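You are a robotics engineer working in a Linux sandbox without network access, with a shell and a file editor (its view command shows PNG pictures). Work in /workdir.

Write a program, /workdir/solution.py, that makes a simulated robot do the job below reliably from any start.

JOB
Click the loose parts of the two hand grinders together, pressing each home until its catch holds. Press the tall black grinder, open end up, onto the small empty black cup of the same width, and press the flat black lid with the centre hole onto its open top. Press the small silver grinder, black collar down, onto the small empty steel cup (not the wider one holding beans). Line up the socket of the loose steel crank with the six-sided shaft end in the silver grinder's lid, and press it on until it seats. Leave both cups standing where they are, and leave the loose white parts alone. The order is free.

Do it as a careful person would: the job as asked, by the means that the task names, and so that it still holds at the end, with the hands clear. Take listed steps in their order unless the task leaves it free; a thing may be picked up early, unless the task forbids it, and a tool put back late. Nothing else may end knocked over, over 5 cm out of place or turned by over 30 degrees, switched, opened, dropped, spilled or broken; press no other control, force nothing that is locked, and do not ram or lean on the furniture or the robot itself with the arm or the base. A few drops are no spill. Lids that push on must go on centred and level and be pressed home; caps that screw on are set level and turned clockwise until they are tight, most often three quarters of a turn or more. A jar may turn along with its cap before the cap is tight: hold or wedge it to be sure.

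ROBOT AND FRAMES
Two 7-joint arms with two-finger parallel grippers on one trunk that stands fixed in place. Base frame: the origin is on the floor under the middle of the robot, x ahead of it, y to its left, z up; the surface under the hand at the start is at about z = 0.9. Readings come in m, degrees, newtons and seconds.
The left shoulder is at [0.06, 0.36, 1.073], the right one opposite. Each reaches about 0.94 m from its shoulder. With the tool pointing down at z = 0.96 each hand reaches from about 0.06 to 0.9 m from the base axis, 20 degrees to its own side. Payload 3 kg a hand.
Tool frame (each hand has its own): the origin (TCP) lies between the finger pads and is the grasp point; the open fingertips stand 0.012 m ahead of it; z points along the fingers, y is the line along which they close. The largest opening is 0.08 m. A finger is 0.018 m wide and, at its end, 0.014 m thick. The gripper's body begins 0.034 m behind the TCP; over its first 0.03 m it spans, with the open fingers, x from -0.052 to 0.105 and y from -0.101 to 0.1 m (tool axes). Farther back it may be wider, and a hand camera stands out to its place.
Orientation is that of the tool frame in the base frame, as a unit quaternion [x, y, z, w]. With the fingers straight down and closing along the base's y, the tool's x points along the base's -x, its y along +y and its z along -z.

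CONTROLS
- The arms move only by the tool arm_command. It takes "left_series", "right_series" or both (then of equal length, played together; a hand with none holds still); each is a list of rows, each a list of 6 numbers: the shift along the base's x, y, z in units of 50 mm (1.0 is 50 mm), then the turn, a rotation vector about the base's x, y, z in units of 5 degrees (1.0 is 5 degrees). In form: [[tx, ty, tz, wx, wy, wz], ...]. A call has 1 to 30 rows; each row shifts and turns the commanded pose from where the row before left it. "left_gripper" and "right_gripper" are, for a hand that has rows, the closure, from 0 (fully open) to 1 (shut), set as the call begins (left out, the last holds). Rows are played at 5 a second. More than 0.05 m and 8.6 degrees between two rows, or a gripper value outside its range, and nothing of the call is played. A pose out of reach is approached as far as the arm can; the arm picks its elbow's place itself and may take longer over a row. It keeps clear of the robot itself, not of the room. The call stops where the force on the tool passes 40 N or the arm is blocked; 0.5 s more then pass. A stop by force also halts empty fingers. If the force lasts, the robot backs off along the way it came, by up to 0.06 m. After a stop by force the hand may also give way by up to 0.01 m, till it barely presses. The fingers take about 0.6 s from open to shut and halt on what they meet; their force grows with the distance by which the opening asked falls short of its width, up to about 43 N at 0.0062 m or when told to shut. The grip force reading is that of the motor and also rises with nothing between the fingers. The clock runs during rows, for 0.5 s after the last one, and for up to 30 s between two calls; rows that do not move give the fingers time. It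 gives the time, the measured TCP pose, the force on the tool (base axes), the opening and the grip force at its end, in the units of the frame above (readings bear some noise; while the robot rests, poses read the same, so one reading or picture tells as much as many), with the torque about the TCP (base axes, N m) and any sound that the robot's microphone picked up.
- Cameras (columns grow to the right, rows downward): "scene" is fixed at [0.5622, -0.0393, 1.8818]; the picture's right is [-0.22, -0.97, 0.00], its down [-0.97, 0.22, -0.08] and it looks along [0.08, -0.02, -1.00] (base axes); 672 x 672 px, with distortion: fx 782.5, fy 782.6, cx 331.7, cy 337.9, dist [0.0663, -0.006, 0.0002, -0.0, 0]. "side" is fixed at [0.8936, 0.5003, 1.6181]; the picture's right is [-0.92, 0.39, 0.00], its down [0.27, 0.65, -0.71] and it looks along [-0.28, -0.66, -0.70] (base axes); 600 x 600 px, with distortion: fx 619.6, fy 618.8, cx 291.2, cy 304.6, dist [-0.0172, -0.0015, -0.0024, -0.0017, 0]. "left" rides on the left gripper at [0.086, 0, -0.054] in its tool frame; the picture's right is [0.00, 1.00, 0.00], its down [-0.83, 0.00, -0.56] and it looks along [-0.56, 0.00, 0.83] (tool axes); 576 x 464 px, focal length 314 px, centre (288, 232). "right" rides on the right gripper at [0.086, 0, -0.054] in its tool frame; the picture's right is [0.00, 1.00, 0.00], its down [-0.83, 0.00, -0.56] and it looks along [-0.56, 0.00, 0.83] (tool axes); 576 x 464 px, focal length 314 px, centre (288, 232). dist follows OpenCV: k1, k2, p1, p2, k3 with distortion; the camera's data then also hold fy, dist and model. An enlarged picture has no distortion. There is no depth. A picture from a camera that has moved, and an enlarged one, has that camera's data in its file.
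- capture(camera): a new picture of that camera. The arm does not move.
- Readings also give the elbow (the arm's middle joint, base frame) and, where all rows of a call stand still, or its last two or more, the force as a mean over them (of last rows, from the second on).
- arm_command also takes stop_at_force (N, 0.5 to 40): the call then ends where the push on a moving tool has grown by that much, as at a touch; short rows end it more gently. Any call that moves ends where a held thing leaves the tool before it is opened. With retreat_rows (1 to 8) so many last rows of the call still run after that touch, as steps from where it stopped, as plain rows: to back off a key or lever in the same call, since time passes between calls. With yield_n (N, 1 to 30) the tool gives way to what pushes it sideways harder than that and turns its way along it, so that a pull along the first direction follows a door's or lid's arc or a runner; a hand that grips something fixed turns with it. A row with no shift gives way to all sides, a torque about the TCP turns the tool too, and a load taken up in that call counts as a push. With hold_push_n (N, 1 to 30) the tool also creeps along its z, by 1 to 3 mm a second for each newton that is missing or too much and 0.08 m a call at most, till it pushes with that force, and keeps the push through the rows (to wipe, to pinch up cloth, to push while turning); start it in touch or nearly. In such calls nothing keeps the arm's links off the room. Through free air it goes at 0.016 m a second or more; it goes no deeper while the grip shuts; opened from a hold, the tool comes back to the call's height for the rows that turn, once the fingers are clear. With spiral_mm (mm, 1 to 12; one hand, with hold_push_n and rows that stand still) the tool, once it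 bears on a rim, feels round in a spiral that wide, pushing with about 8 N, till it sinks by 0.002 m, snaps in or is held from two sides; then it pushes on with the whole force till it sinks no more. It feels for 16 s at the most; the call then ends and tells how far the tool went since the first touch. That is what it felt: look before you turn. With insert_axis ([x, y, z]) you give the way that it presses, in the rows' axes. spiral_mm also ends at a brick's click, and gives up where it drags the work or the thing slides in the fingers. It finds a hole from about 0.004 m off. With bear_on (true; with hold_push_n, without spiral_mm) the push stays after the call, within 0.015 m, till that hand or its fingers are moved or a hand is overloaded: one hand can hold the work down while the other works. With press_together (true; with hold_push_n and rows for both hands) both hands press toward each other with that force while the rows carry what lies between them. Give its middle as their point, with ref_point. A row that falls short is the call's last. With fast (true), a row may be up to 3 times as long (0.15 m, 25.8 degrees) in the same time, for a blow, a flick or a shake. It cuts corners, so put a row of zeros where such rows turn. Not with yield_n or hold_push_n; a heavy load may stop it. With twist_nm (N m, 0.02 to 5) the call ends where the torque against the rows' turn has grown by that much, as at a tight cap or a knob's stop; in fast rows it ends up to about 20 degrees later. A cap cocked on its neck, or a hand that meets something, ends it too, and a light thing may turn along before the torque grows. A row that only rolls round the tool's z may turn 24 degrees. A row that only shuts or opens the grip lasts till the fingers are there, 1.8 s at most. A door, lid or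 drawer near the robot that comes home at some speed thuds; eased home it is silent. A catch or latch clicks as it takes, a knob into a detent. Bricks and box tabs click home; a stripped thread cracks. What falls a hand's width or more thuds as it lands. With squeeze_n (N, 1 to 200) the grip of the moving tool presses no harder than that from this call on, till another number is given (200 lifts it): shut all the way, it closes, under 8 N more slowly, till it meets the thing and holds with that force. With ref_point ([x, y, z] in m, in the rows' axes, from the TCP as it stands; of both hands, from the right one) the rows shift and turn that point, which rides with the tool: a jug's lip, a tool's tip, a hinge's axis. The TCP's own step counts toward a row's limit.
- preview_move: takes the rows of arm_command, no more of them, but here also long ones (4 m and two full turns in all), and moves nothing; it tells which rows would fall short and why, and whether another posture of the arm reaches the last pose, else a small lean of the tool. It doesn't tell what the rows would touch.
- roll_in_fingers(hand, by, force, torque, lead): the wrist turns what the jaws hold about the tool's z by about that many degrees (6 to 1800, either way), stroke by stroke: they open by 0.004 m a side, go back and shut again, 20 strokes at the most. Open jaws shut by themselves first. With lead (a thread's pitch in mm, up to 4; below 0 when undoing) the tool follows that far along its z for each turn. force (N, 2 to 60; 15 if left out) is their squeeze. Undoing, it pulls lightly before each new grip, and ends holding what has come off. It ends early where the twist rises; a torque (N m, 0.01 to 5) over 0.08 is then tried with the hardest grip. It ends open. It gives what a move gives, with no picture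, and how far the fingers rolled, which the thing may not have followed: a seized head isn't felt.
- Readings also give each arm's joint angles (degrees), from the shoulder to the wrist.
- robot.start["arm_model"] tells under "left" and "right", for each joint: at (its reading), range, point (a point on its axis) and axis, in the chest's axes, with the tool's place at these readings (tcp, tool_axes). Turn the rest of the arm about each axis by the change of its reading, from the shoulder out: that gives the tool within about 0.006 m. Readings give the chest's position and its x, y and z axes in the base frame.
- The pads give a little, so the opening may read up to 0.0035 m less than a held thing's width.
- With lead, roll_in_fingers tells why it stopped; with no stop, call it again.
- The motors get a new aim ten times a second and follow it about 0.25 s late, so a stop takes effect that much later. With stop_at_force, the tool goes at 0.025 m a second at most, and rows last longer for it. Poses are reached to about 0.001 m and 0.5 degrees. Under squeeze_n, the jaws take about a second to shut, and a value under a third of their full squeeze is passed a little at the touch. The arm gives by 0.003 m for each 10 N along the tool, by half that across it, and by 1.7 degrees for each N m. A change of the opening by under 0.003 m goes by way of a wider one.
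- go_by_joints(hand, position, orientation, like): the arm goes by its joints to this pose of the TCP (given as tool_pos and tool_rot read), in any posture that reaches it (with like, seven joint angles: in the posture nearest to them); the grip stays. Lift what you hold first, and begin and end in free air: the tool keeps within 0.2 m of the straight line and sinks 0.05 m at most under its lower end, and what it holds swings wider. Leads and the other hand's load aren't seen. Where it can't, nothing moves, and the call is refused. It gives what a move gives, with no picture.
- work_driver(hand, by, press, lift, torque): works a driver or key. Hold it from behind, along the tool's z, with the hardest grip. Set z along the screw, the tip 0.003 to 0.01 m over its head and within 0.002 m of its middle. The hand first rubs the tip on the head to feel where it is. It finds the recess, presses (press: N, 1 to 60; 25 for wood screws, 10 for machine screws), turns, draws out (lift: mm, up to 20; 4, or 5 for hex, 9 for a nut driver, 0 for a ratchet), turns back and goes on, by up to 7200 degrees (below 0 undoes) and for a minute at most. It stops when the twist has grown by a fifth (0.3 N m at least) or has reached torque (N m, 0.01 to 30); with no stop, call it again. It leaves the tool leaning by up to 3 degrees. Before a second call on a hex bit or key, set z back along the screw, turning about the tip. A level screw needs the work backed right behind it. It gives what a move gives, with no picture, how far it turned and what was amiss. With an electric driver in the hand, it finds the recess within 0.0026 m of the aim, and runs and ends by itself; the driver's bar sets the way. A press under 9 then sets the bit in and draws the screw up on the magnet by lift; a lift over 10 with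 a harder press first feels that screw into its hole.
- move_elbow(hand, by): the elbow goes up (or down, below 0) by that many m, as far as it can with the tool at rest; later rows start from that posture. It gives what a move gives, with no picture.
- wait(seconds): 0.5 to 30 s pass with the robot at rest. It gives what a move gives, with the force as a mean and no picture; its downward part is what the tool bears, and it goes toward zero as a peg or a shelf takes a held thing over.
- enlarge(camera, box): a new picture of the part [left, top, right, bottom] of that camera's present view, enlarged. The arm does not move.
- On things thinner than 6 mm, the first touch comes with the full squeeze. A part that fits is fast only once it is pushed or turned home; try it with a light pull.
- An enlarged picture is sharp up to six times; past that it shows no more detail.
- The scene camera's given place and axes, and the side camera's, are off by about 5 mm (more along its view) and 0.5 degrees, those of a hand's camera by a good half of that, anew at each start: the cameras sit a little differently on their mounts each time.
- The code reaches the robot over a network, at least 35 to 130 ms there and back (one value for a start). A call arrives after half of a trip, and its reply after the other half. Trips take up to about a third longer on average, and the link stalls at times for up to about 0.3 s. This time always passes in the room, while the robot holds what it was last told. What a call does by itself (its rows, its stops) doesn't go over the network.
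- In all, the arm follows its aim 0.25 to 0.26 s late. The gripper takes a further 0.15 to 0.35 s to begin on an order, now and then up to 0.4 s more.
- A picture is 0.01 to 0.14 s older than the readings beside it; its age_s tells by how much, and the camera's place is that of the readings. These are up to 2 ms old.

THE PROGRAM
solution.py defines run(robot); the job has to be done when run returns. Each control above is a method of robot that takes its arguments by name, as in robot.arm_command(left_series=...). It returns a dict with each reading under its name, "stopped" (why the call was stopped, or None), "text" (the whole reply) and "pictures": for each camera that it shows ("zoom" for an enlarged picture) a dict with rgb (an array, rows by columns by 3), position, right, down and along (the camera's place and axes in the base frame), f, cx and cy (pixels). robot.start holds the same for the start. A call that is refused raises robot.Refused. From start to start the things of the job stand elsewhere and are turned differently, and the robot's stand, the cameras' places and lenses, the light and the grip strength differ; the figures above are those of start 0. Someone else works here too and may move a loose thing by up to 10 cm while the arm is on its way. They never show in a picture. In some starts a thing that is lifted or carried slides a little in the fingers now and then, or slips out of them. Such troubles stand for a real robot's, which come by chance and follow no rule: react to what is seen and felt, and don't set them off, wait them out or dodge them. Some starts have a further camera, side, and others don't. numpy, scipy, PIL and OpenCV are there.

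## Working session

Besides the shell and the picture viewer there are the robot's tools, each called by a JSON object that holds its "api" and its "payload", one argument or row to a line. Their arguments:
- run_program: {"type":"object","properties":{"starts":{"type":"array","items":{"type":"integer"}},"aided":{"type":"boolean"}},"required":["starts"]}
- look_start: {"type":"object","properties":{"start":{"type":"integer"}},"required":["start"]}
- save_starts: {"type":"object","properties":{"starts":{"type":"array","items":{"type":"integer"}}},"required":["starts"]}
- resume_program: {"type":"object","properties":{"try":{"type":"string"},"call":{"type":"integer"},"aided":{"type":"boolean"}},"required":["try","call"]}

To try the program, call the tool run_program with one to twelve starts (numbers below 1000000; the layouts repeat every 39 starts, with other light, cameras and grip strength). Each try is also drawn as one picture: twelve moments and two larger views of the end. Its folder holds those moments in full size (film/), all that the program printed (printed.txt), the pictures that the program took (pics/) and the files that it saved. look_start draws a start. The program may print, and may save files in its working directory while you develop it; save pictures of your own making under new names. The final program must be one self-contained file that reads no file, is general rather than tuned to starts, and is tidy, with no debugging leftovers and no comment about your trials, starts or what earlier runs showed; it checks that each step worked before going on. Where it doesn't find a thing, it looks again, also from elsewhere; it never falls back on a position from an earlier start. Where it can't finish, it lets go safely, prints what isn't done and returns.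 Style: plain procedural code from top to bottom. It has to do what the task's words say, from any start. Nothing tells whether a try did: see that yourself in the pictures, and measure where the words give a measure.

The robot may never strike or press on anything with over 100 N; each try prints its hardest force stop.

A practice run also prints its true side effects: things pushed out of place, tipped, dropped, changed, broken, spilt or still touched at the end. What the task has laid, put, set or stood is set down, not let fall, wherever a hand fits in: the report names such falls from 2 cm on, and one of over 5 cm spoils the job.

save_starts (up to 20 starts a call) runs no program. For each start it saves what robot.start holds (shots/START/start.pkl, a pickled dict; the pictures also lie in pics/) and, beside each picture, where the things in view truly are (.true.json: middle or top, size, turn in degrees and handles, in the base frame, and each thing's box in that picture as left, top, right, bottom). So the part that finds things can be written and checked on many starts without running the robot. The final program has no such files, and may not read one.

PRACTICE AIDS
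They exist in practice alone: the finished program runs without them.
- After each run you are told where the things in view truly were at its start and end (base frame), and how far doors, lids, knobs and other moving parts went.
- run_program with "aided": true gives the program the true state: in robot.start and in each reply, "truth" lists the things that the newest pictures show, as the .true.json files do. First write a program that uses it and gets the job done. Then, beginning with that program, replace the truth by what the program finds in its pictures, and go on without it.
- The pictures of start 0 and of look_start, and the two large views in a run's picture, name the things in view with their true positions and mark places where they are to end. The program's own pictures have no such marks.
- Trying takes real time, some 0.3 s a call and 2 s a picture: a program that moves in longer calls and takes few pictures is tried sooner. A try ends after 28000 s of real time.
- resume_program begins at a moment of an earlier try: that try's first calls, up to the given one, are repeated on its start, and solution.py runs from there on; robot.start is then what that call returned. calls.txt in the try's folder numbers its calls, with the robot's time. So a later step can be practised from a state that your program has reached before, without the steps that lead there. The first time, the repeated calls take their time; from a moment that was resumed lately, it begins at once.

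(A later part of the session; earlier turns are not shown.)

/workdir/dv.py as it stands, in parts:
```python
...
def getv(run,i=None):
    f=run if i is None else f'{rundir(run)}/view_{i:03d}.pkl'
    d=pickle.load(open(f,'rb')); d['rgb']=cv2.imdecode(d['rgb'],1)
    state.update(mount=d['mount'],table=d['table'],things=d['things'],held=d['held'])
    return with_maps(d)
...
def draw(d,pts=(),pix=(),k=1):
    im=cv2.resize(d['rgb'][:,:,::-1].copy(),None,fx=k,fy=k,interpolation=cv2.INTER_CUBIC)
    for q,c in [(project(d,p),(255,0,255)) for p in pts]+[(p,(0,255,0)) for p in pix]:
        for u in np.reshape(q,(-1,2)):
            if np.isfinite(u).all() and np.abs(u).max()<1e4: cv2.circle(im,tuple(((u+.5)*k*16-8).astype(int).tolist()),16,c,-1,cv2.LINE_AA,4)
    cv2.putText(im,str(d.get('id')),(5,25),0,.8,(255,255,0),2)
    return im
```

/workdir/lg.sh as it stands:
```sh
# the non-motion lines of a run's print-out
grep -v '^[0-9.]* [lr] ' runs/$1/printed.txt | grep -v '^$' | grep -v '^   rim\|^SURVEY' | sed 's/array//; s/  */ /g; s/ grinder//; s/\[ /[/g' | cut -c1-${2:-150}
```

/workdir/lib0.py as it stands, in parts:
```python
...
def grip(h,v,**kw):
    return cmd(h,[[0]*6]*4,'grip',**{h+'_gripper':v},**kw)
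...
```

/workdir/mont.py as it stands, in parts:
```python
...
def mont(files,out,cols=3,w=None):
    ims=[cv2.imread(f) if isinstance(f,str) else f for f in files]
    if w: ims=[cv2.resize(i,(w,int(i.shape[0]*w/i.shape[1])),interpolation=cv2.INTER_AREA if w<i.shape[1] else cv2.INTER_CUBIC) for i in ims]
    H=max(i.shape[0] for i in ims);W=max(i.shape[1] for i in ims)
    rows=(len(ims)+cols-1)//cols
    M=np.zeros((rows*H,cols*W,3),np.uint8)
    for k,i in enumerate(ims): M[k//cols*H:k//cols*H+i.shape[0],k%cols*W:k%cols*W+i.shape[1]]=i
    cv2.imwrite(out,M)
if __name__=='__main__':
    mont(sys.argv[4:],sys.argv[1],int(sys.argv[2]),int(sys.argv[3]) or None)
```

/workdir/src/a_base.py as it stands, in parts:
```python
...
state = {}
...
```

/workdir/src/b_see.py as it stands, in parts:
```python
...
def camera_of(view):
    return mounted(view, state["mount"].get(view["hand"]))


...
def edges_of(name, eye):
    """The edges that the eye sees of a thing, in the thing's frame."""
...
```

```bash
cd /workdir && for s in 3 4 5 ; do echo == $s; sh lg.sh 024_start$s 110 | grep -v '^ found\|^ top\|^ again\|^ cal' | awk '/^FEEL/{n++; last=$0; next} {if(n){print n" x "last; n=0}; print}' ; done | cut -c1-100
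```

```text
== 3
 lying crank 18 [610.05 -178.14 915.58] [89.9 11.4 0. ] 0.69 [0.67 0.68 0.67 0.17 0.22 0.29 0.24 0.2
PLAN black left 15 7 25 None
 grip black 32 tip [0.27 0.03 0.27] turn [-0. 0.3 -0.1] 0.67 0.5 []
 grip black 33 tip [0.54 0.01 -1.37] turn [0. 0.6 0. ] 0.74 0.65 []
1 x FEEL black [-0. -0. 0.] [-0.1 -0.4 1.5]
PRESS 12 [785.9 102.9 1034.5] 1
LEFT black [-0.2 -0.1 0.3]
DONE black
PLAN lid left -20 15 18 None
 grip lid 40 tip [-0.12 -0.01 -0.34] turn [0.1 -0.1 -0. ] 0.67 0.32 []
 grip lid 41 tip [-0.07 -0.02 0.1 ] turn [-0. -0.2 0. ] 0.66 0.65 []
1 x FEEL lid [-0. -0. 0.] [-0.1 -0.2 2. ]
PRESS 8 [788.8 103.1 1067. ] 0
LEFT lid [-0. -0.2 2.1]
PRESS 12 [789.1 103.1 1075.9] 1
HOME lid [-0.3 -0.3 2.9] True
DONE lid
PLAN silver right 0 0 2 None
 grip silver 48 tip [-0.22 -0.14 0.45] turn [-0.1 0.3 0. ] 0.63 0.48 []
 grip silver 49 tip [-0.01 -0.19 0.2 ] turn [-0.1 -0.1 0. ] 0.71 0.68 []
4 x FEEL silver [0.2 0.5 0. ] [0.4 0.6 0. ]
PRESS 12 [695. -332.4 1018. ] 1
LEFT silver [0.6 0.8 0. ]
DONE silver
PLAN crank right 0 2 2 None
 shaft 17.1 0.66 []
 lying crank 53 [610.1 -178.09 915.99] [90.1 11.4 0. ] 0.67 [0.65 0.67 0.65]
 grip crank 56 tip [-0.78 0.01 -0.3 ] turn [0.1 -0. 0. ] 0.4 0.32 []
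 grip crank 57 tip [2.7 -0.02 -1.81] turn [0.1 0.2 0. ] 0.49 0.36 []
SLID
 grip crank 58 tip [0.45 0.05 -0.34] turn [0.1 -0.1 -0. ] 0.5 0.49 []
14 x FEEL crank [-1.2 -0.6 0. ] [-1.2 -0.7 9.9]
 grip crank 60 tip [0.05 0.03 -0.05] turn [0. 0.1 -0.1] 0.51 0.5 []
14 x FEEL crank [-0. 1.2 0. ] [0.3 1.4 9.9]
 grip crank 62 tip [-0.16 0.03 -0.03] turn [0. 1.1 -0.1] 0.51 0.49 []
14 x FEEL crank [-1. -0.4 0. ] [-1.3 -0.3 10. ]
 grip crank 64 tip [-0.63 -0. 0.26] turn [0. 1.4 0. ] 0.49 0.45 []
ERR the crank did not go home
 lying crank 75 [648.34 -180.38 915.86] [0.2 11.4 0. ] 0.66 [0.62 0.63 0.62 0.21 0.21 0.29 0.19 0.21
PLAN crank right 0 2 2 None
 shaft 17.0 0.61 []
 lying crank 79 [648.25 -180.29 915.86] [0.1 11.4 0. ] 0.67 [0.66 0.67 0.66]
 grip crank 82 tip [-0.77 0.12 -0.12] turn [0. 0.7 0.2] 0.42 0.35 []
ERR the crank slipped out of the fingers
 lying crank 93 [570.52 -180.18 916.18] [-0.1 11.4 0. ] 0.64 [0.59 0.61 0.6 0.22 0.23 0.33 0.21 0.2 
PLAN crank right 0 2 2 None
 shaft 18.5 0.61 []
 lying crank 97 [570.37 -180.16 915.63] [0.1 11.4 0. ] 0.62 [0.6 0.61 0.6 ]
 grip crank 100 tip [-0.14 -0.06 -0.1 ] turn [0.1 0.4 -0.1] 0.35 0.3 []
 grip crank 101 tip [2.67 -0.01 -1.83] turn [0.1 -0. -0.2] 0.52 0.32 []
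SLID
 grip crank 102 tip [-0.35 0.09 0.29] turn [0. -0.2 -0.2] 0.49 0.46 []
14 x FEEL crank [-0.5 -1.2 0. ] [-1. -1.2 9.1]
 grip crank 104 tip [-1.57 0.09 0.47] turn [-0.1 1.8 0.2] 0.5 0.3 []
SLID
 grip crank 105 tip [-0.36 -0.04 0.21] turn [-0. 0.5 0.1] 0.51 0.5 []
14 x FEEL crank [1.1 0.5 0. ] [1.3 0.7 9.6]
 grip crank 107 tip [-2.42 -0.06 0.14] turn [-0.1 4.3 0.1] 0.54 0.28 []
SLID
 grip crank 108 tip [-0.19 0.01 0.1 ] turn [-0. 0.1 0.1] 0.54 0.53 []
14 x FEEL crank [-0.9 -1. 0. ] [-1. -1. 9.8]
 grip crank 110 tip [0.04 -0.01 -0.13] turn [0. 0.4 0.1] 0.55 0.51 []
ERR the crank did not go home
 lying crank 121 [666.19 -217.12 915.3 ] [48. 11.4 0. ] 0.7 [0.69 0.7 0.68 0.2 0.2 0.3 0.22 0.21 0.2
PLAN crank right 0 6 6 None
 shaft 18.0 0.65 []
 lying crank 125 [666.31 -217.28 915.27] [47.8 11.4 0. ] 0.64 [0.63 0.64 0.63]
 grip crank 128 tip [-0.42 0. 0.17] turn [-0. 0.6 0. ] 0.41 0.4 []
 grip crank 129 tip [2.75 -0.08 -1.84] turn [0. -0.1 0.1] 0.55 0.35 []
SLID
 grip crank 130 tip [-0.42 0.01 0.44] turn [-0. -0.9 0.1] 0.5 0.48 []
14 x FEEL crank [-0.9 -1.1 0. ] [-0.7 -1.1 8.8]
 grip crank 132 tip [-2.14 -0.01 0.65] turn [-0.1 2.3 -0. ] 0.51 0.33 []
SLID
 grip crank 133 tip [0.07 0.01 -0.08] turn [0. 0. -0.1] 0.51 0.51 []
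14 x FEEL crank [1.3 -0.7 0. ] [1.4 -0.9 9.3]
 grip crank 135 tip [-2.41 0.02 0.05] turn [0. 4. -0.1] 0.55 0.26 []
SLID
 grip crank 136 tip [-0.08 0.01 0.08] turn [0. 0.1 -0. ] 0.53 0.53 []
14 x FEEL crank [-0.3 -1.2 0. ] [-0.3 -1.1 9.5]
 grip crank 138 tip [-0.05 0.01 -0.06] turn [0. 0.8 0. ] 0.52 0.47 []
ERR the crank did not go home
 lying crank 149 [649.51 -179.16 915.35] [0.3 11.4 0. ] 0.65 [0.64 0.65 0.63 0.2 0.23 0.31 0.2 0.25 
PLAN crank right 0 4 4 None
 shaft 18.8 0.69 []
 lying crank 153 [649.45 -178.99 915.35] [0. 11.4 -0. ] 0.6 [0.6 0.6 0.6]
 grip crank 156 tip [-0.16 -0.03 0.17] turn [-0. 0.8 -0.2] 0.4 0.38 []
 grip crank 157 tip [2.25 0.03 -1.42] turn [0. -0.6 -0.1] 0.51 0.41 []
14 x FEEL crank [-1. 0.4 0. ] [-1.3 0.7 10.9]
 grip crank 159 tip [-1.81 -0.01 -1.64] turn [0.1 4.2 0.2] 0.5 0.21 []
SLID
 grip crank 160 tip [0.09 -0. -0.1 ] turn [-0. -0. 0.] 0.53 0.53 []
14 x FEEL crank [-0. 0.1 0. ] [0.2 0.2 9.2]
 grip crank 162 tip [-1.81 0.04 -0.02] turn [0. 1.5 -0. ] 0.55 0.25 []
SLID
 grip crank 163 tip [0.19 -0. -0.13] turn [-0. -0. -0.] 0.53 0.53 []
14 x FEEL crank [0.6 -0.2 0. ] [0.1 -0.5 9.6]
 grip crank 165 tip [20.48 -0.79 -0.28] turn [-0.1 -1.8 -0.1] 0.24 0.12 []
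SLID
ERR the crank slipped out of the fingers
 lying crank 176 [619.12 -144.15 915.2 ] [-24.1 11.4 -0. ] 0.63 [0.62 0.63 0.61 0.15 0.17 0.21 0.16 
PLAN crank right 0 4 4 None
 shaft 18.8 0.63 []
 lying crank 180 [619.43 -144.12 915.28] [-24.5 11.4 0. ] 0.63 [0.62 0.63 0.62]
 grip crank 183 tip [-0.1 -0.02 -0.19] turn [-0. 1. 0.1] 0.44 0.36 []
 grip crank 184 tip [2.2 -0.05 -1.34] turn [-0. -0.5 0.1] 0.55 0.46 []
2 x FEEL crank [0.3 -0. 0. ] [0.7 0.1 1.9]
PRESS 8 [699.6 -335.2 1048.6] 0
LEFT crank [0.7 -0.1 1.9]
PRESS 12 [698.2 -332.9 1052.7] 1
HOME crank [0.8 0.9 0.6] True
DONE crank
END set() 5 4 
== 4
 lying crank 18 [610.36 -177.9 915.02] [90. 11.4 0. ] 0.68 [0.66 0.67 0.67 0.21 0.23 0.29 0.27 0.27 
PLAN lid left -30 73 164 [0.66 0.1 ]
ERR the black cup is not where it was seen
 lying crank 37 [610.34 -177.69 914.99] [90. 11.4 0. ] 0.68 [0.66 0.67 0.67 0.22 0.25 0.3 0.26 0.26 
PLAN black left 15 7 99 None
ERR the left hand did not reach its place
 lying crank 55 [610.12 -177.93 915.33] [89.8 11.4 0. ] 0.66 [0.65 0.66 0.65 0.2 0.22 0.3 0.28 0.28 
PLAN black left 15 8 106 None
ERR the left hand did not reach its place
 lying crank 73 [610.32 -177.84 915.47] [89.9 11.4 0. ] 0.7 [0.68 0.7 0.69 0.19 0.24 0.3 0.25 0.25 0
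PLAN black left 15 7 88 None
ERR the left hand did not reach its place
 lying crank 91 [610.3 -178.08 915.23] [90. 11.4 0. ] 0.66 [0.65 0.66 0.65 0.21 0.24 0.3 0.26 0.25 0
PLAN black left 15 9 82 None
ERR the left hand did not reach its place
 lying crank 109 [610.24 -178.43 914.67] [90. 11.4 0. ] 0.65 [0.62 0.63 0.63 0.2 0.23 0.3 0.27 0.27 
PLAN silver right 35 15 87 None
 grip silver 116 tip [0.33 -0.16 -0.18] turn [-0.1 0.2 0. ] 0.55 0.5 []
 grip silver 117 tip [-0.29 0. 0.12] turn [-0.1 0.1 0. ] 0.58 0.55 []
2 x FEEL silver [-0. 0.1 0. ] [0.4 -0.4 -0.2]
PRESS 12 [890.5 -283.1 1017.5] 1
LEFT silver [0. -0.3 -0.2]
DONE silver
PLAN black left 15 10 72 None
ERR the left hand did not reach its place
 lying crank 135 [610.47 -177.58 915.4 ] [90. 11.4 0. ] 0.7 [0.69 0.7 0.69 0.18 0.25 0.29 0.23 0.23 
PLAN black left 15 9 95 None
ERR the left hand did not reach its place
 lying crank 153 [610. -177.6 915.95] [90. 11.4 0. ] 0.68 [0.65 0.66 0.66 0.23 0.3 0.31 0.23 0.23 0.
PLAN black left 15 11 58 None
ERR the left hand did not reach its place
not done: the black is not on the black cup
not done: the crank is not on the silver
not done: the lid is not on the black
END {'crank', 'lid', 'black'} 8 1 
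== 5
 lying crank 18 [610.37 -128.49 914.61] [90. 11.4 0. ] 0.68 [0.64 0.66 0.65 0.19 0.29 0.3 0.27 0.26 
PLAN black left 15 7 52 None
 grip black 32 tip [0.61 -0.06 0.2 ] turn [-0.1 -0.1 -0. ] 0.7 0.45 []
 grip black 33 tip [-0.05 -0.06 -1.42] turn [-0.1 1.2 -0. ] 0.68 0.57 []
2 x FEEL black [0.1 0.1 0. ] [0.4 0. 1.9]
PRESS 12 [805.1 277.7 1034.1] 1
LEFT black [-0.2 -0.2 0.6]
DONE black
PLAN lid left -35 32 44 None
 grip lid 40 tip [-0.26 0.06 0.5 ] turn [-0. -0.2 0. ] 0.78 0.61 []
 grip lid 41 tip [-0.62 0.01 -1.6 ] turn [0. -0.9 -0. ] 0.76 0.18 []
SLID
 grip lid 42 tip [-0.01 -0.01 0.05] turn [0. 0. 0.] 0.74 0.74 []
1 x FEEL lid [-0. -0. 0.] [-0.2 -0.6 2.3]
PRESS 8 [804.2 275.1 1068.5] 1
LEFT lid [0.2 -0.5 1.2]
PRESS 12 [805.4 276. 1075.3] 1
HOME lid [0.1 -1.6 1.5] True
DONE lid
PLAN silver right 10 4 12 None
 grip silver 49 tip [0.17 0.35 0.45] turn [0.2 0.1 0.1] 0.59 0.39 []
 grip silver 50 tip [-0.19 0.2 -0. ] turn [0.1 0.2 -0.1] 0.63 0.6 []
3 x FEEL silver [-0.2 -0.3 0. ] [-0.3 -0.3 -0.2]
PRESS 12 [809.3 -277.9 1016.9] 1
LEFT silver [-0.3 -0.5 -0.2]
DONE silver
PLAN crank right 15 8 8 None
 shaft 28.8 0.77 []
 lying crank 54 [610.26 -128.16 915.48] [90.1 11.4 0. ] 0.72 [0.69 0.7 0.69]
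 grip crank 57 tip [-0.41 0.14 -0.34] turn [0.1 -0.1 -0. ] 0.46 0.37 []
 grip crank 58 tip [2.78 -0.02 -0.94] turn [0. -0.5 0.2] 0.55 0.42 []
SLID
 grip crank 59 tip [-0.1 -0.01 0.05] turn [0.1 -0.1 -0. ] 0.56 0.55 []
14 x FEEL crank [-1.3 -0.1 0. ] [-1.4 -0.4 10.8]
 grip crank 61 tip [-2.55 -0.09 -0.4 ] turn [0. 8.7 -0.1] 0.53 0.17 []
SLID
 grip crank 62 tip [0.13 0.02 -0.03] turn [0.1 0. -0. ] 0.51 0.51 []
14 x FEEL crank [-0.2 -0.2 0. ] [-0.8 -0.4 10.7]
 grip crank 64 tip [-0.14 0.03 -0.02] turn [0.1 0.6 -0.1] 0.51 0.46 []
14 x FEEL crank [-0.1 0.9 0. ] [-0.1 1.1 10.9]
 grip crank 66 tip [-1.29 0.04 0.04] turn [-0. 3.6 0.1] 0.4 0.24 []
SLID
 grip crank 67 tip [-0.34 -0.01 0.07] turn [-0. -0. -0.] 0.48 0.47 []
ERR the crank did not go home
 lying crank 78 [650.02 -190.46 915.83] [11.7 11.4 0. ] 0.66 [0.62 0.63 0.63 0.27 0.27 0.27 0.26 0.2
PLAN crank right 15 8 8 None
 shaft 28.5 0.6 []
 lying crank 82 [650.03 -190.56 915.83] [11.7 11.4 -0. ] 0.62 [0.61 0.62 0.61]
 grip crank 85 tip [-1.04 0.04 -0.25] turn [0. 0.1 -0. ] 0.44 0.37 []
 grip crank 86 tip [3.35 -0.01 -1.57] turn [-0. -0.6 -0. ] 0.58 0.46 []
SLID
 grip crank 87 tip [-0.07 -0.01 0.03] turn [-0. 0.1 0. ] 0.59 0.59 []
14 x FEEL crank [-0. -0.9 0. ] [-0.1 -1.2 10.1]
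 grip crank 89 tip [-0.23 -0. 0.04] turn [-0.1 1. 0.1] 0.58 0.53 []
14 x FEEL crank [-0.3 1.2 0. ] [-0.1 1.2 10.1]
 grip crank 91 tip [-0.34 -0.02 0.05] turn [-0. 1.8 0.1] 0.58 0.49 []
14 x FEEL crank [-0. 1.2 0. ] [0.1 1. 9.9]
 grip crank 93 tip [-1.55 0.01 0.39] turn [-0. 4.8 -0. ] 0.57 0.37 []
SLID
 grip crank 94 tip [0.28 -0.04 -0.12] turn [-0. -0.1 0.1] 0.55 0.55 []
ERR the crank did not go home
 lying crank 105 [658.05 -211.36 914.76] [35.9 11.4 0. ] 0.71 [0.7 0.71 0.7 0.26 0.33 0.45 0.27 0.28
PLAN crank right 10 9 9 None
 shaft -29.1 0.6 []
 lying crank 109 [657.96 -210.78 914.76] [35.7 11.4 0. ] 0.6 [0.59 0.6 0.59]
 grip crank 112 tip [1.11 -0.03 -0.08] turn [-0.2 -0.4 -0.2] 0.53 0.48 []
ERR the crank slipped out of the fingers
 lying crank 123 [646.85 -235.98 907.09] [31.8 -2.5 89. ] 0.63 [0.3 0.31 0.31 0.6 0.61 0.6 0.19 0.2 
ERR the crank has been turned over and has to be found again
 lying crank 136 [669.08 -237.82 915.57] [-170.3 11.4 0. ] 0.69 [0.66 0.67 0.66 0.16 0.21 0.24 0.21 
PLAN crank right 15 14 14 None
 shaft 29.5 0.64 []
 lying crank 140 [669.18 -238. 915.57] [-170.5 11.4 0. ] 0.66 [0.65 0.66 0.65]
 grip crank 143 tip [0.07 0.05 -0.39] turn [0.1 -0.2 -0. ] 0.47 0.37 []
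 grip crank 144 tip [2.49 -0.08 -0.96] turn [0. -0.4 -0.1] 0.62 0.42 []
SLID
 grip crank 145 tip [0.23 0.07 -0.17] turn [-0. -0.1 -0. ] 0.61 0.57 []
14 x FEEL crank [0.2 1.3 0. ] [-0.2 1.2 10. ]
 grip crank 147 tip [-2.39 0.09 -0.48] turn [0. 7.2 0. ] 0.56 0.18 []
SLID
 grip crank 148 tip [-0. 0. -0.] turn [0. 0. 0.] 0.57 0.57 []
14 x FEEL crank [-0.3 1.2 0. ] [-0.2 0.8 10.5]
 grip crank 150 tip [-0.17 -0.05 0.07] turn [0. 0.6 0. ] 0.64 0.57 []
14 x FEEL crank [1.3 0.1 0. ] [1.4 -0.1 10.6]
 grip crank 152 tip [-1.97 0.03 -0. ] turn [0. 5.4 0.2] 0.48 0.2 []
SLID
 grip crank 153 tip [0.37 -0.03 -0.12] turn [-0. -0. 0.1] 0.45 0.43 []
ERR the crank did not go home
 lying crank 164 [651.66 -169.18 915.65] [-11.7 11.4 0. ] 0.61 [0.59 0.6 0.59 0.21 0.21 0.21 0.17 0.
PLAN crank right 15 10 10 None
 shaft -30.5 0.72 []
 lying crank 168 [651.77 -168.79 915.26] [-11.8 11.4 0. ] 0.59 [0.63 0.57 0.57]
 grip crank 171 tip [0.43 0.08 -0.35] turn [0. -0.2 -0. ] 0.48 0.4 []
ERR the crank slipped out of the fingers
 lying crank 182 [617.4 -161.93 915.24] [-10.6 11.4 -0. ] 0.6 [0.59 0.6 0.59 0.21 0.22 0.29 0.2 0.21
PLAN crank right 15 10 10 None
 shaft 29.8 0.63 []
 lying crank 186 [617.27 -162.23 915.37] [-10.6 11.4 0. ] 0.67 [0.66 0.67 0.66]
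 grip crank 189 tip [0.14 0.05 -0.29] turn [-0. -0.2 -0.1] 0.46 0.39 []
 grip crank 190 tip [1.43 -0.02 -1.03] turn [-0. 2.1 -0.1] 0.58 0.37 []
SLID
 grip crank 191 tip [0.04 -0.01 -0.06] turn [0. -0. -0.] 0.58 0.57 []
14 x FEEL crank [-0.6 -0.8 0. ] [-0.4 -1. 10.2]
 grip crank 193 tip [-0.02 -0.02 -0.08] turn [-0. 0.1 0.1] 0.64 0.59 []
14 x FEEL crank [-0.4 -1.3 0. ] [-0.5 -1.4 10. ]
 grip crank 195 tip [-1.05 0. -0.27] turn [0. 3.1 0.2] 0.55 0.25 []
SLID
 grip crank 196 tip [-0.34 -0.02 0.17] turn [0.1 0.1 -0.1] 0.6 0.56 []
14 x FEEL crank [1. -1. 0.] [1.3 -1.3 8.2]
 grip crank 198 tip [0. -0. 0.] turn [0. 0. 0.] 0.46 0.46 []
ERR the crank did not go home
 lying crank 209 [659.63 -210.5 915.9 ] [36. 11.4 0. ] 0.68 [0.66 0.67 0.66 0.21 0.41 0.43 0.24 0.24
PLAN crank right 15 8 8 None
 shaft -29.9 0.7 []
 lying crank 213 [659.8 -210.48 915.8 ] [36. 11.4 0. ] 0.7 [0.69 0.7 0.69]
 grip crank 216 tip [0.5 0.03 -0.8 ] turn [-0.1 -0.3 0. ] 0.51 0.35 []
 grip crank 217 tip [0.33 -0.04 -0.47] turn [0.1 4. -0.1] 0.61 0.32 []
SLID
 grip crank 218 tip [0.33 0.02 -0.1 ] turn [0. -0. -0.2] 0.62 0.6 []
14 x FEEL crank [-1. -0.5 0. ] [-0.8 -0.7 10.7]
 grip crank 220 tip [-0.99 0.04 -0.09] turn [0.1 5.1 -0.1] 0.6 0.2 []
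SLID
 grip crank 221 tip [-0. 0. -0.] turn [0. 0. 0.] 0.51 0.51 []
14 x FEEL crank [-0.2 -0.6 0. ] [-0. -1. 10.6]
 grip crank 223 tip [-0.47 -0.01 0.07] turn [0. 1.1 -0. ] 0.59 0.5 []
14 x FEEL crank [0.7 -1.1 0. ] [0.7 -0.8 8.8]
 grip crank 225 tip [-7.54 -0.22 3.58] turn [0.1 -14. -0.1] 0.29 0.1 []
SLID
 grip crank 226 tip [9.21 0.16 9.58] turn [-0. 2.6 -0. ] 0.24 0.13 []
SLID
 grip crank 227 tip [-4.39 -0.18 2. ] turn [-0. -5.8 -0. ] 0.22 0.11 []
SLID
ERR the crank did not go home
not done: the crank is not on the silver
END {'crank'} 8 3 
```

```bash
cd /workdir && for s in 6 7 8 ; do echo == $s; sh lg.sh 024_start$s 110 | grep -v '^ found\|^ top\|^ again\|^ cal\|^ lying\|^PRESS\|^LEFT' | awk '/^FEEL/{n++; last=$0; next} {if(n){print n" x "last; n=0}; print}' ; done | cut -c1-100; cat > g1.py <<'E'
from dv import *
def held_view(run,i,extra=True):
    d=getv(run,i); hand=d['hand']; held=state['held'][hand]
    place,axes=d['tool']; grip=held['grip']
    p,A=place-axes@grip[1].T@grip[0], axes@grip[1].T
    eye=(camera_of(d)[0]-p)@A
    E=edges_of(held['name'],eye)
    return d,p,A,E
if __name__=='__main__':
    ims=[]
    for i in map(int,sys.argv[2:]):
        d,p,A,E=held_view(sys.argv[1],i)
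        ims.append(draw(d,[p+E[:,0]@A.T]))
    cv2.imwrite('t.png',mont(ims,2))
E
cat mont.py; python3 g1.py 024_start3 56 57 58 60
```

```text
== 6
PLAN black left 5 2 18 None
 grip black 32 tip [0.27 -0.26 -0.81] turn [-0. 0.2 0.1] 0.68 0.52 []
 grip black 33 tip [0.16 0.08 -0.59] turn [0. 0.3 -0.1] 0.72 0.68 []
1 x FEEL black [-0. -0. 0.] [0.4 -0.4 1.5]
DONE black
PLAN lid left -20 13 17 None
 grip lid 40 tip [-0.15 -0.26 -0.48] turn [-0. -0.1 -0. ] 0.69 0.24 []
 grip lid 41 tip [0.05 -0.01 0.12] turn [-0. -0.5 0.1] 0.68 0.67 []
1 x FEEL lid [-0. -0. 0.] [0.1 -0. 2. ]
HOME lid [0.9 0.4 1.3] True
DONE lid
PLAN silver right 0 1 4 None
 grip silver 48 tip [-0.27 0.11 0.08] turn [0.1 0.3 0. ] 0.68 0.44 []
 grip silver 49 tip [-0.01 -0.02 0.21] turn [0. -0.1 0.1] 0.65 0.64 []
1 x FEEL silver [-0. -0. 0.] [0.5 -0. -0.1]
DONE silver
PLAN crank right 0 3 3 None
 shaft -16.8 0.72 []
 grip crank 56 tip [-0.62 0.07 1.03] turn [-0.1 0. 0.1] 0.38 0.27 []
 grip crank 57 tip [2.16 0.05 -1.07] turn [-0. -0.1 0. ] 0.43 0.33 []
SLID
 grip crank 58 tip [-0.25 -0.02 0.14] turn [-0. 0.5 0. ] 0.43 0.43 []
14 x FEEL crank [0.5 -0.6 0. ] [0.6 -0. 9.4]
 grip crank 60 tip [0.03 -0.13 -0.51] turn [0.1 0.7 -0. ] 0.48 0.34 []
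SLID
 grip crank 61 tip [-0.05 -0.02 0.03] turn [0.1 0.3 0. ] 0.48 0.47 []
14 x FEEL crank [-1. -0.8 0. ] [-0.3 -1.1 8.9]
 grip crank 63 tip [-0.15 -0.02 -0.06] turn [0. 0.8 -0.1] 0.49 0.46 []
14 x FEEL crank [-1.3 0.4 0. ] [-0.7 -0.1 8.8]
 grip crank 65 tip [-0.38 -0.05 -0.07] turn [-0. 1.3 0. ] 0.47 0.42 []
ERR the crank did not go home
PLAN crank right 0 2 2 None
 shaft -17.2 0.73 []
 grip crank 83 tip [0.21 -0.12 -0.43] turn [-0. -0.5 -0.1] 0.42 0.34 []
 grip crank 84 tip [1.17 0.08 -1.2 ] turn [0. 0.1 -0.1] 0.49 0.43 []
1 x FEEL crank [-0. -0. 0.] [-0.4 -0.1 1.8]
HOME crank [0.5 -0.2 0.6] True
DONE crank
END set() 1 4 
== 7
PLAN black left 30 12 33 None
 grip black 32 tip [0.49 -0.05 -0.22] turn [-0. 0.4 0. ] 0.76 0.6 []
 grip black 33 tip [-0.28 0.04 -0.14] turn [0. 0.4 -0. ] 0.76 0.75 []
1 x FEEL black [-0. -0. 0.] [0.1 -0.3 1.6]
DONE black
PLAN silver right 5 2 21 None
 grip silver 40 tip [0.31 -0.17 0.06] turn [-0.1 0.4 -0. ] 0.63 0.36 []
 grip silver 41 tip [0.07 -0.23 -0.15] turn [-0.1 0.1 0. ] 0.68 0.64 []
2 x FEEL silver [0.2 0.1 0. ] [-0.1 0.1 -0. ]
DONE silver
PLAN lid left -20 14 18 None
 grip lid 48 tip [-0.49 0.01 -0.23] turn [0. -0.2 -0.1] 0.68 0.16 []
 grip lid 49 tip [-0.36 -0.04 -2.28] turn [0.1 1.9 0. ] 0.65 0.16 []
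SLID
 grip lid 50 tip [-0.15 -0.02 0.21] turn [-0.1 0.3 -0. ] 0.65 0.64 []
1 x FEEL lid [-0. -0. 0.] [-0.3 -0.1 2.1]
HOME lid [-1.3 1.1 1.9] True
DONE lid
PLAN crank right -5 4 4 None
 shaft 18.2 0.76 []
 grip crank 57 tip [-0.31 -0.08 -0.42] turn [-0. 0.1 0. ] 0.35 0.34 []
ERR the crank slipped out of the fingers
PLAN crank right -15 10 10 None
 shaft 18.0 0.81 []
 grip crank 75 tip [-0.6 0.21 0.2 ] turn [-0.1 -0.1 0.1] 0.46 0.26 []
ERR the crank slipped out of the fingers
PLAN crank right -15 13 13 None
 shaft 18.0 0.74 []
 grip crank 93 tip [-0.21 0.1 -0.39] turn [0. 0.1 -0. ] 0.46 0.33 []
ERR the crank slipped out of the fingers
PLAN crank right -25 66 66 None
 shaft 18.5 0.83 []
 grip crank 111 tip [-0.22 0.08 -0.45] turn [-0. 1. 0.2] 0.44 0.33 []
 grip crank 112 tip [1.61 -0.13 -3.26] turn [-0. 1.7 -0. ] 0.51 0.41 []
1 x FEEL crank [-0. -0. 0.] [0.4 -0. 1.9]
HOME crank [1. 0.2 0.9] True
DONE crank
END set() 3 5 
== 8
PLAN black left 10 6 47 None
 grip black 32 tip [0.69 -0.37 -0.77] turn [-0.2 0.1 0. ] 0.71 0.53 []
 grip black 33 tip [0.15 0.08 -0.97] turn [-0. 0.7 0. ] 0.72 0.67 []
4 x FEEL black [0.4 0.5 0. ] [0.7 0.7 1.7]
DONE black
PLAN lid left -35 32 40 None
 grip lid 40 tip [-0.46 0.14 -0.02] turn [-0. -0.3 -0.1] 0.75 0.25 []
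 grip lid 41 tip [-0.05 -0.01 0.13] turn [0. -0.1 -0. ] 0.74 0.73 []
1 x FEEL lid [-0. -0. 0.] [0.1 -0.3 1.7]
HOME lid [-0.6 -0.8 2.2] True
DONE lid
PLAN silver right 5 2 9 None
 grip silver 48 tip [-0.12 -0.35 0.6 ] turn [-0.2 0.3 -0.1] 0.64 0.39 []
 grip silver 49 tip [0.06 -0.21 0.03] turn [-0.1 -0. 0. ] 0.69 0.67 []
5 x FEEL silver [-0.4 -0.6 0. ] [-0.5 -0.3 -0.1]
DONE silver
PLAN crank right 10 6 6 None
 shaft -18.8 0.77 []
 grip crank 56 tip [-0.51 -0.12 -0.19] turn [0. -0. 0.1] 0.55 0.45 []
 grip crank 57 tip [3.25 0.06 -1.59] turn [-0.1 -0.3 0. ] 0.59 0.45 []
SLID
 grip crank 58 tip [0.15 0. -0.09] turn [-0. -0. -0.1] 0.59 0.58 []
14 x FEEL crank [-1.1 -0.7 0. ] [-0.9 -0.5 9.8]
 grip crank 60 tip [-0.01 0.03 -0.06] turn [-0. 0.8 -0. ] 0.59 0.54 []
14 x FEEL crank [1.2 -0.7 0. ] [0.9 -0.9 9.8]
 grip crank 62 tip [0. 0.04 -0.15] turn [-0.1 1.4 -0. ] 0.59 0.48 []
14 x FEEL crank [1.3 0.2 0. ] [1.5 0.3 9.7]
 grip crank 64 tip [-0.73 0.03 0.22] turn [-0. 2.1 0.1] 0.56 0.47 []
ERR the crank did not go home
PLAN crank right 10 6 6 None
 shaft -18.5 0.89 []
 grip crank 82 tip [0.94 0.08 0.07] turn [0.2 -0.3 0.1] 0.44 0.39 []
 grip crank 83 tip [0.66 -0.02 -0.45] turn [-0. 0.2 0.1] 0.59 0.54 []
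1 x FEEL crank [-0. -0. 0.] [-0. -0.3 4. ]
HOME crank [-1. -0.3 2. ] True
DONE crank
END set() 1 4 
import sys, cv2, numpy as np
def mont(files,out,cols=3,w=None):
    ims=[cv2.imread(f) if isinstance(f,str) else f for f in files]
    if w: ims=[cv2.resize(i,(w,int(i.shape[0]*w/i.shape[1])),interpolation=cv2.INTER_AREA if w<i.shape[1] else cv2.INTER_CUBIC) for i in ims]
    H=max(i.shape[0] for i in ims);W=max(i.shape[1] for i in ims)
    rows=(len(ims)+cols-1)//cols
    M=np.zeros((rows*H,cols*W,3),np.uint8)
    for k,i in enumerate(ims): M[k//cols*H:k//cols*H+i.shape[0],k%cols*W:k%cols*W+i.shape[1]]=i
    cv2.imwrite(out,M)
if __name__=='__main__':
    mont(sys.argv[4:],sys.argv[1],int(sys.argv[2]),int(sys.argv[3]) or None)Traceback (most recent call last):
  File "/workdir/g1.py", line 14, in <module>
    cv2.imwrite('t.png',mont(ims,2))
                        ~~~~^^^^^^^
  File "/workdir/mont.py", line 9, in mont
    cv2.imwrite(out,M)
    ~~~~~~~~~~~^^^^^^^
cv2.error: OpenCV(4.12.0) :-1: error: (-5:Bad argument) in function 'imwrite'
> Overload resolution failed:
>  - Expected 'filename' to be a str or path-like object
>  - Expected 'filename' to be a str or path-like object
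```

View /workdir/t.png

```text
The path /workdir/t.png does not exist. Please provide a valid path.
```

```bash
cd /workdir && sed -i "s/cv2.imwrite('t.png',mont(ims,2))/mont(ims,'t.png',2)/" g1.py && python3 g1.py 024_start3 56 57 58 60
```

```text
(no output)
```

View /workdir/t.png

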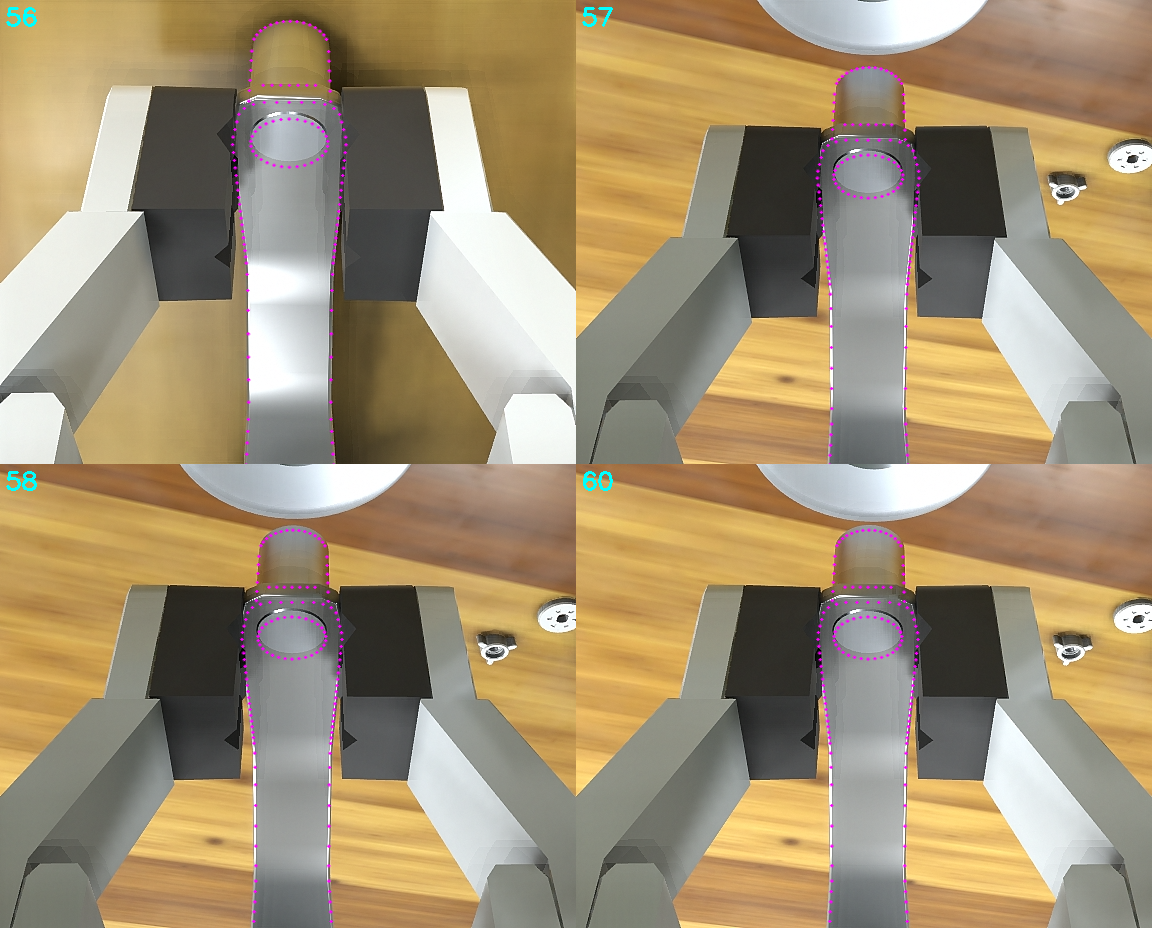

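```bash
cd /workdir && grep -n -B7 -m2 '^ERR the left' runs/024_start4/printed.txt | cut -c1-420; echo; sh lg.sh 024_start2 100 | grep 'found\|ERR' | sed -n 8,32p
```

```text
89-   rim 42 [728.44 120.42  23.9 ] 1.0
90-272.6 l 0.7547 0.169 1.0912 [-119.7    0.2   -0.1] F -0.6 0.3 -0.9 T -0.02 -0.02 -0.02 g 0.0799 e [ 1.5 -0.8 -0.5]   
91-   rim 43 [726.93 117.99  23.82] 1.0
92-276.0 l 0.7089 0.1223 1.0849 [-179.7    0.3   -0. ] F 0.2 0.5 0.7 T -0.01 0.01 -0.04 g 0.0799 e [ 0.6  0.4 -0.5]   
93-   rim 44 [724.95 118.09  23.77] 0.98
94-278.6 l 0.7017 0.1301 1.0085 [-198.4   -0.5   42.2] F 0.2 1.0 -0.3 T -0.02 -0.03 -0.05 g 0.0799 e [-0.8 -0.3  5.9]   ['left hand out of reach, approached as far as the arm can: row 8 (row 8: joint 3, 7 at its end (1 is at the shoulder); short by 0.006 m and 3.0 degrees']
95-279.7 l 0.7021 0.1286 1.0087 [-198.4   -0.8   42.7] F -0.3 0.2 0.0 T -0.03 0.03 0.01 g 0.0799 e [-0.4 -1.8  6.1]   ['left hand out of reach, approached as far as the arm can: row 2 (row 2: joint 3, 7 at its end (1 is at the shoulder); short by 0.005 m and 3.0 degrees']
96:ERR the left hand did not reach its place
--
130-   rim 60 [728.17 120.58  23.83] 1.0
131-393.4 l 0.7537 0.1694 1.0912 [-119.6    0.1   -0.1] F -0.4 -0.6 -0.6 T -0.01 0.0 0.01 g 0.0799 e [ 0.5 -0.4 -0.5]   
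132-   rim 61 [727.25 118.12  23.8 ] 1.0
133-396.8 l 0.7097 0.1226 1.0836 [-179.5    0.2   -0. ] F -0.2 0.5 0.1 T -0.02 0.02 0.0 g 0.0799 e [ 1.4  0.7 -1.8]   
134-   rim 62 [724.91 118.11  23.76] 0.98
135-399.6 l 0.7019 0.1301 1.0101 [-198.2   -0.1   42.4] F 0.1 0.1 0.8 T -0.03 0.01 0.03 g 0.0799 e [-0.6 -0.3  7.5]   ['left hand out of reach, approached as far as the arm can: row 8 (row 8: joint 3, 7 at its end (1 is at the shoulder); short by 0.005 m and 3.0 degrees']
136-400.6 l 0.7025 0.1291 1.008 [-198.3   -0.6   42.4] F 0.1 0.0 0.1 T 0.0 0.01 -0.02 g 0.0799 e [ 0.  -1.3  5.4]   ['left hand out of reach, approached as far as the arm can: row 2 (row 2: joint 3, 7 at its end (1 is at the shoulder); short by 0.007 m and 3.0 degrees']
137:ERR the left hand did not reach its place

 found lid [0.72 0.33 0.913] 0.45 0.64
 found silver [0.882 -0.244 1.035] 0.42 1.51
 found black [0.76 0.062 1.022] 0.4 0.11
ERR the black slipped out of the fingers
 found black cup [0.916 0.252 0.952] 0.4 0.1
 found lid [0.72 0.33 0.913] 0.44 0.63
 found silver [0.882 -0.244 1.036] 0.41 1.46
 found black [0.4 -0.72 1.022] 0.0 1.08
ERR the crank slipped out of the fingers
 found black cup [0.916 0.252 0.952] 0.39 0.1
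 found lid [0.72 0.33 0.913] 0.45 0.63
 found silver [0.882 -0.244 1.036] 0.41 1.47
 found black [0.4 -0.72 1.022] 0.0 1.08
ERR the crank has been turned over and has to be found again
 found black cup [0.916 0.252 0.952] 0.4 0.1
 found lid [0.72 0.33 0.913] 0.45 0.63
 found silver [0.882 -0.244 1.036] 0.42 1.49
 found black [0.4 -0.72 1.022] 0.0 1.07
ERR the crank cannot be brought to its seat in this grip
 found black cup [0.916 0.252 0.952] 0.41 0.1
 found lid [0.72 0.33 0.913] 0.45 0.63
 found silver [0.884 -0.244 1.036] 0.42 1.52
 found black [0.4 -0.72 1.022] 0.0 1.07
ERR the crank slipped out of the fingers
 found black cup [0.916 0.252 0.952] 0.41 0.1
```

```bash
cd /workdir && for s in 1 2 3 5 7; do grep -B2 'slipped out' runs/024_start$s/printed.txt | grep -v '^--' | sed 's/  */ /g' | cut -c1-210; done
```

```text
250.8 l 0.6674 0.3034 1.0817 [ 12. 0.1 -31.1] F -1.1 -0.1 0.2 T 0.0 0.01 0.05 g 0.0 e [ 0.4 -0. 0.4] 
252.6 l 0.667 0.3038 1.0744 [ 12. 0.1 -31.2] F -0.1 -0.1 0.7 T -0.03 0.0 0.0 g 0.0 e [-0.2 0.4 -7.1] {'hold_push_n': 3, 'insert_axis': [0, 0, -1]} 
ERR the black grinder slipped out of the fingers
437.1 r 0.66 -0.1752 0.9509 [90.4 -0.3 11.4] F -0.4 0.5 -0.2 T -0.07 0.02 0.01 g 0.013 e [-0.5 0.1 -0. ] 
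440.1 r 0.6863 -0.2842 1.0897 [43. -0.5 3.5] F 0.4 -0.1 0.0 T 0.04 0.04 0.0 g 0.0 e [-13.6 57.9 3.9] stopped in row 12 (right hand): the held thing left the tool; the commanded pose is now the measured one ['he
ERR the crank slipped out of the fingers
586.3 r 0.6641 -0.2324 0.9502 [71.6 0.1 16.6] F -0.3 -0.1 0.7 T -0.04 0.04 -0.02 g 0.0131 e [-1.4 -0.4 -0.4] 
588.5 r 0.6795 -0.2668 1.0919 [54.1 -0.1 12.9] F 0.8 0.4 0.2 T 0.0 0.01 -0.01 g 0.0001 e [-22.1 74.9 5.3] stopped in row 8 (right hand): the held thing left the tool; the commanded pose is now the measured one 
ERR the crank slipped out of the fingers
1093.8 r 0.7488 -0.1798 0.9519 [180.7 -0.2 6.9] F 0.0 0.2 -1.0 T -0.01 -0.01 -0.01 g 0.0127 e [ 0.1 -0.1 1.5] 
1097.0 r 0.7205 -0.2692 1.0902 [123.3 -0.4 0.2] F -0.3 -0.4 0.1 T 0.02 0.01 0.0 g 0.0 e [21.7 70.6 3.5] stopped in row 14 (right hand): the held thing left the tool; the commanded pose is now the measured one [
ERR the crank slipped out of the fingers
372.3 l 0.7616 0.0599 1.0336 [-24.1 -0.2 -34.7] F -0.7 -0.4 -1.3 T -0.01 0.0 0.01 g 0.0466 e [ 1.4 0. -0.9] 
374.2 l 0.802 0.1094 1.1198 [-18.2 -0.1 -34.2] F -0.1 0.7 0.0 T 0.0 0.07 -0.01 g 0.0001 e [-113.8 -141.2 40.6] stopped in row 7 (left hand): the held thing left the tool; the commanded pose is now the measured 
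ERR the black grinder slipped out of the fingers
502.0 r 0.6103 -0.1252 0.9512 [ 90.2 -0.1 -18.6] F -0.1 -0.4 -0.4 T -0.07 0.0 0.01 g 0.013 e [ 0. -0.5 -0.6] 
504.4 r 0.674 -0.1503 1.1181 [ 76. 0.2 -21.2] F 0.0 -0.7 -1.0 T 0.07 0.04 0.03 g 0.0 e [-209. 93.8 29.8] stopped in row 9 (right hand): the held thing left the tool; the commanded pose is now the measured one [
ERR the crank slipped out of the fingers
 grip crank 132 tip [1. 0.13 0.07] turn [ 0.1 -0.5 -0.2] 0.54 0.35 []
1117.7 r 0.711 -0.1673 0.9515 [-47.2 0. -18.4] F 0.4 0.4 0.3 T 0.01 -0.01 0.03 g 0.0 e [-0.2 0.2 -0.6] stopped in row 6 (right hand): the held thing left the tool; the commanded pose is now the measured one 
ERR the crank slipped out of the fingers
 grip crank 152 tip [-0.23 0.09 0.03] turn [-0.1 -0.2 0.1] 0.46 0.37 []
1270.6 r 0.7085 -0.1645 0.9534 [-47.4 0. -23.6] F -0.4 0.2 0.3 T -0.01 -0.01 0.02 g 0.0 e [ 0.4 -0.8 0.4] stopped in row 6 (right hand): the held thing left the tool; the commanded pose is now the measured one 
ERR the crank slipped out of the fingers
 grip crank 82 tip [-0.77 0.12 -0.12] turn [0. 0.7 0.2] 0.42 0.35 []
770.4 r 0.6517 -0.1807 0.952 [-0. 0.2 11.5] F 0.9 0.5 -0.1 T 0.02 0.01 0.0 g 0.0 e [ 0.1 -0.4 -0.1] stopped in row 6 (right hand): the held thing left the tool; the commanded pose is now the measured one 
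ERR the crank slipped out of the fingers
SLID
1994.5 r 0.6428 -0.1543 0.9568 [-24.3 -0.4 7.4] F -0.2 0.4 -0.5 T 0.04 -0.02 -0.01 g 0.0001 e [ 0. -0.6 -0.3] 
ERR the crank slipped out of the fingers
1208.4 r 0.6635 -0.2068 0.9516 [35.8 0. -3.6] F 0.5 -0.1 -0.1 T -0.04 0.01 -0.02 g 0.0131 e [0.6 0.4 0.4] 
1210.3 r 0.6691 -0.21 1.1199 [33.1 -0.3 -4.3] F 1.1 0.2 -0.2 T 0.0 0.1 0.02 g 0.0 e [-143.7 69.6 32.6] stopped in row 7 (right hand): the held thing left the tool; the commanded pose is now the measured one 
ERR the crank slipped out of the fingers
1939.3 r 0.6592 -0.1701 0.9503 [-11.7 -0.1 -3.5] F 0.1 0.1 -1.1 T -0.01 0.04 0.01 g 0.0128 e [ 1.5 -0.2 -1.6] 
1941.3 r 0.6715 -0.1806 1.1196 [-8.3 -0.5 -4.5] F 2.3 -1.1 0.3 T 0.14 0.11 -0.01 g 0.0 e [-140.9 94.6 31.5] stopped in row 7 (right hand): the held thing left the tool; the commanded pose is now the measured on
ERR the crank slipped out of the fingers
381.0 r 0.6608 -0.1756 0.9515 [90.3 0.1 16.2] F 0.2 -0.3 -1.0 T -0.01 0.05 0.02 g 0.0123 e [ 0.6 -0.3 -0.2] 
382.7 r 0.6603 -0.1755 1.082 [90.3 0.1 16. ] F 0.2 -0.6 0.0 T 0.01 -0.02 0.0 g 0.0 e [-12.5 140.3 -4.7] stopped in row 6 (right hand): the held thing left the tool; the commanded pose is now the measured one 
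ERR the crank slipped out of the fingers
 grip crank 75 tip [-0.6 0.21 0.2 ] turn [-0.1 -0.1 0.1] 0.46 0.26 []
496.8 r 0.6621 -0.187 0.9529 [89.1 -0.2 26.3] F 0.3 -0.6 -0.8 T 0.01 0.04 0.0 g 0.0 e [-0. 0.7 -0.8] 
ERR the crank slipped out of the fingers
 grip crank 93 tip [-0.21 0.1 -0.39] turn [ 0. 0.1 -0. ] 0.46 0.33 []
610.6 r 0.6624 -0.1939 0.952 [89.7 0.1 26.3] F -0.9 0.2 0.1 T 0.03 0.02 -0.02 g 0.0 e [ 0.1 -0.5 -1. ] stopped in row 6 (right hand): the held thing left the tool; the commanded pose is now the measured one 
ERR the crank slipped out of the fingers
```

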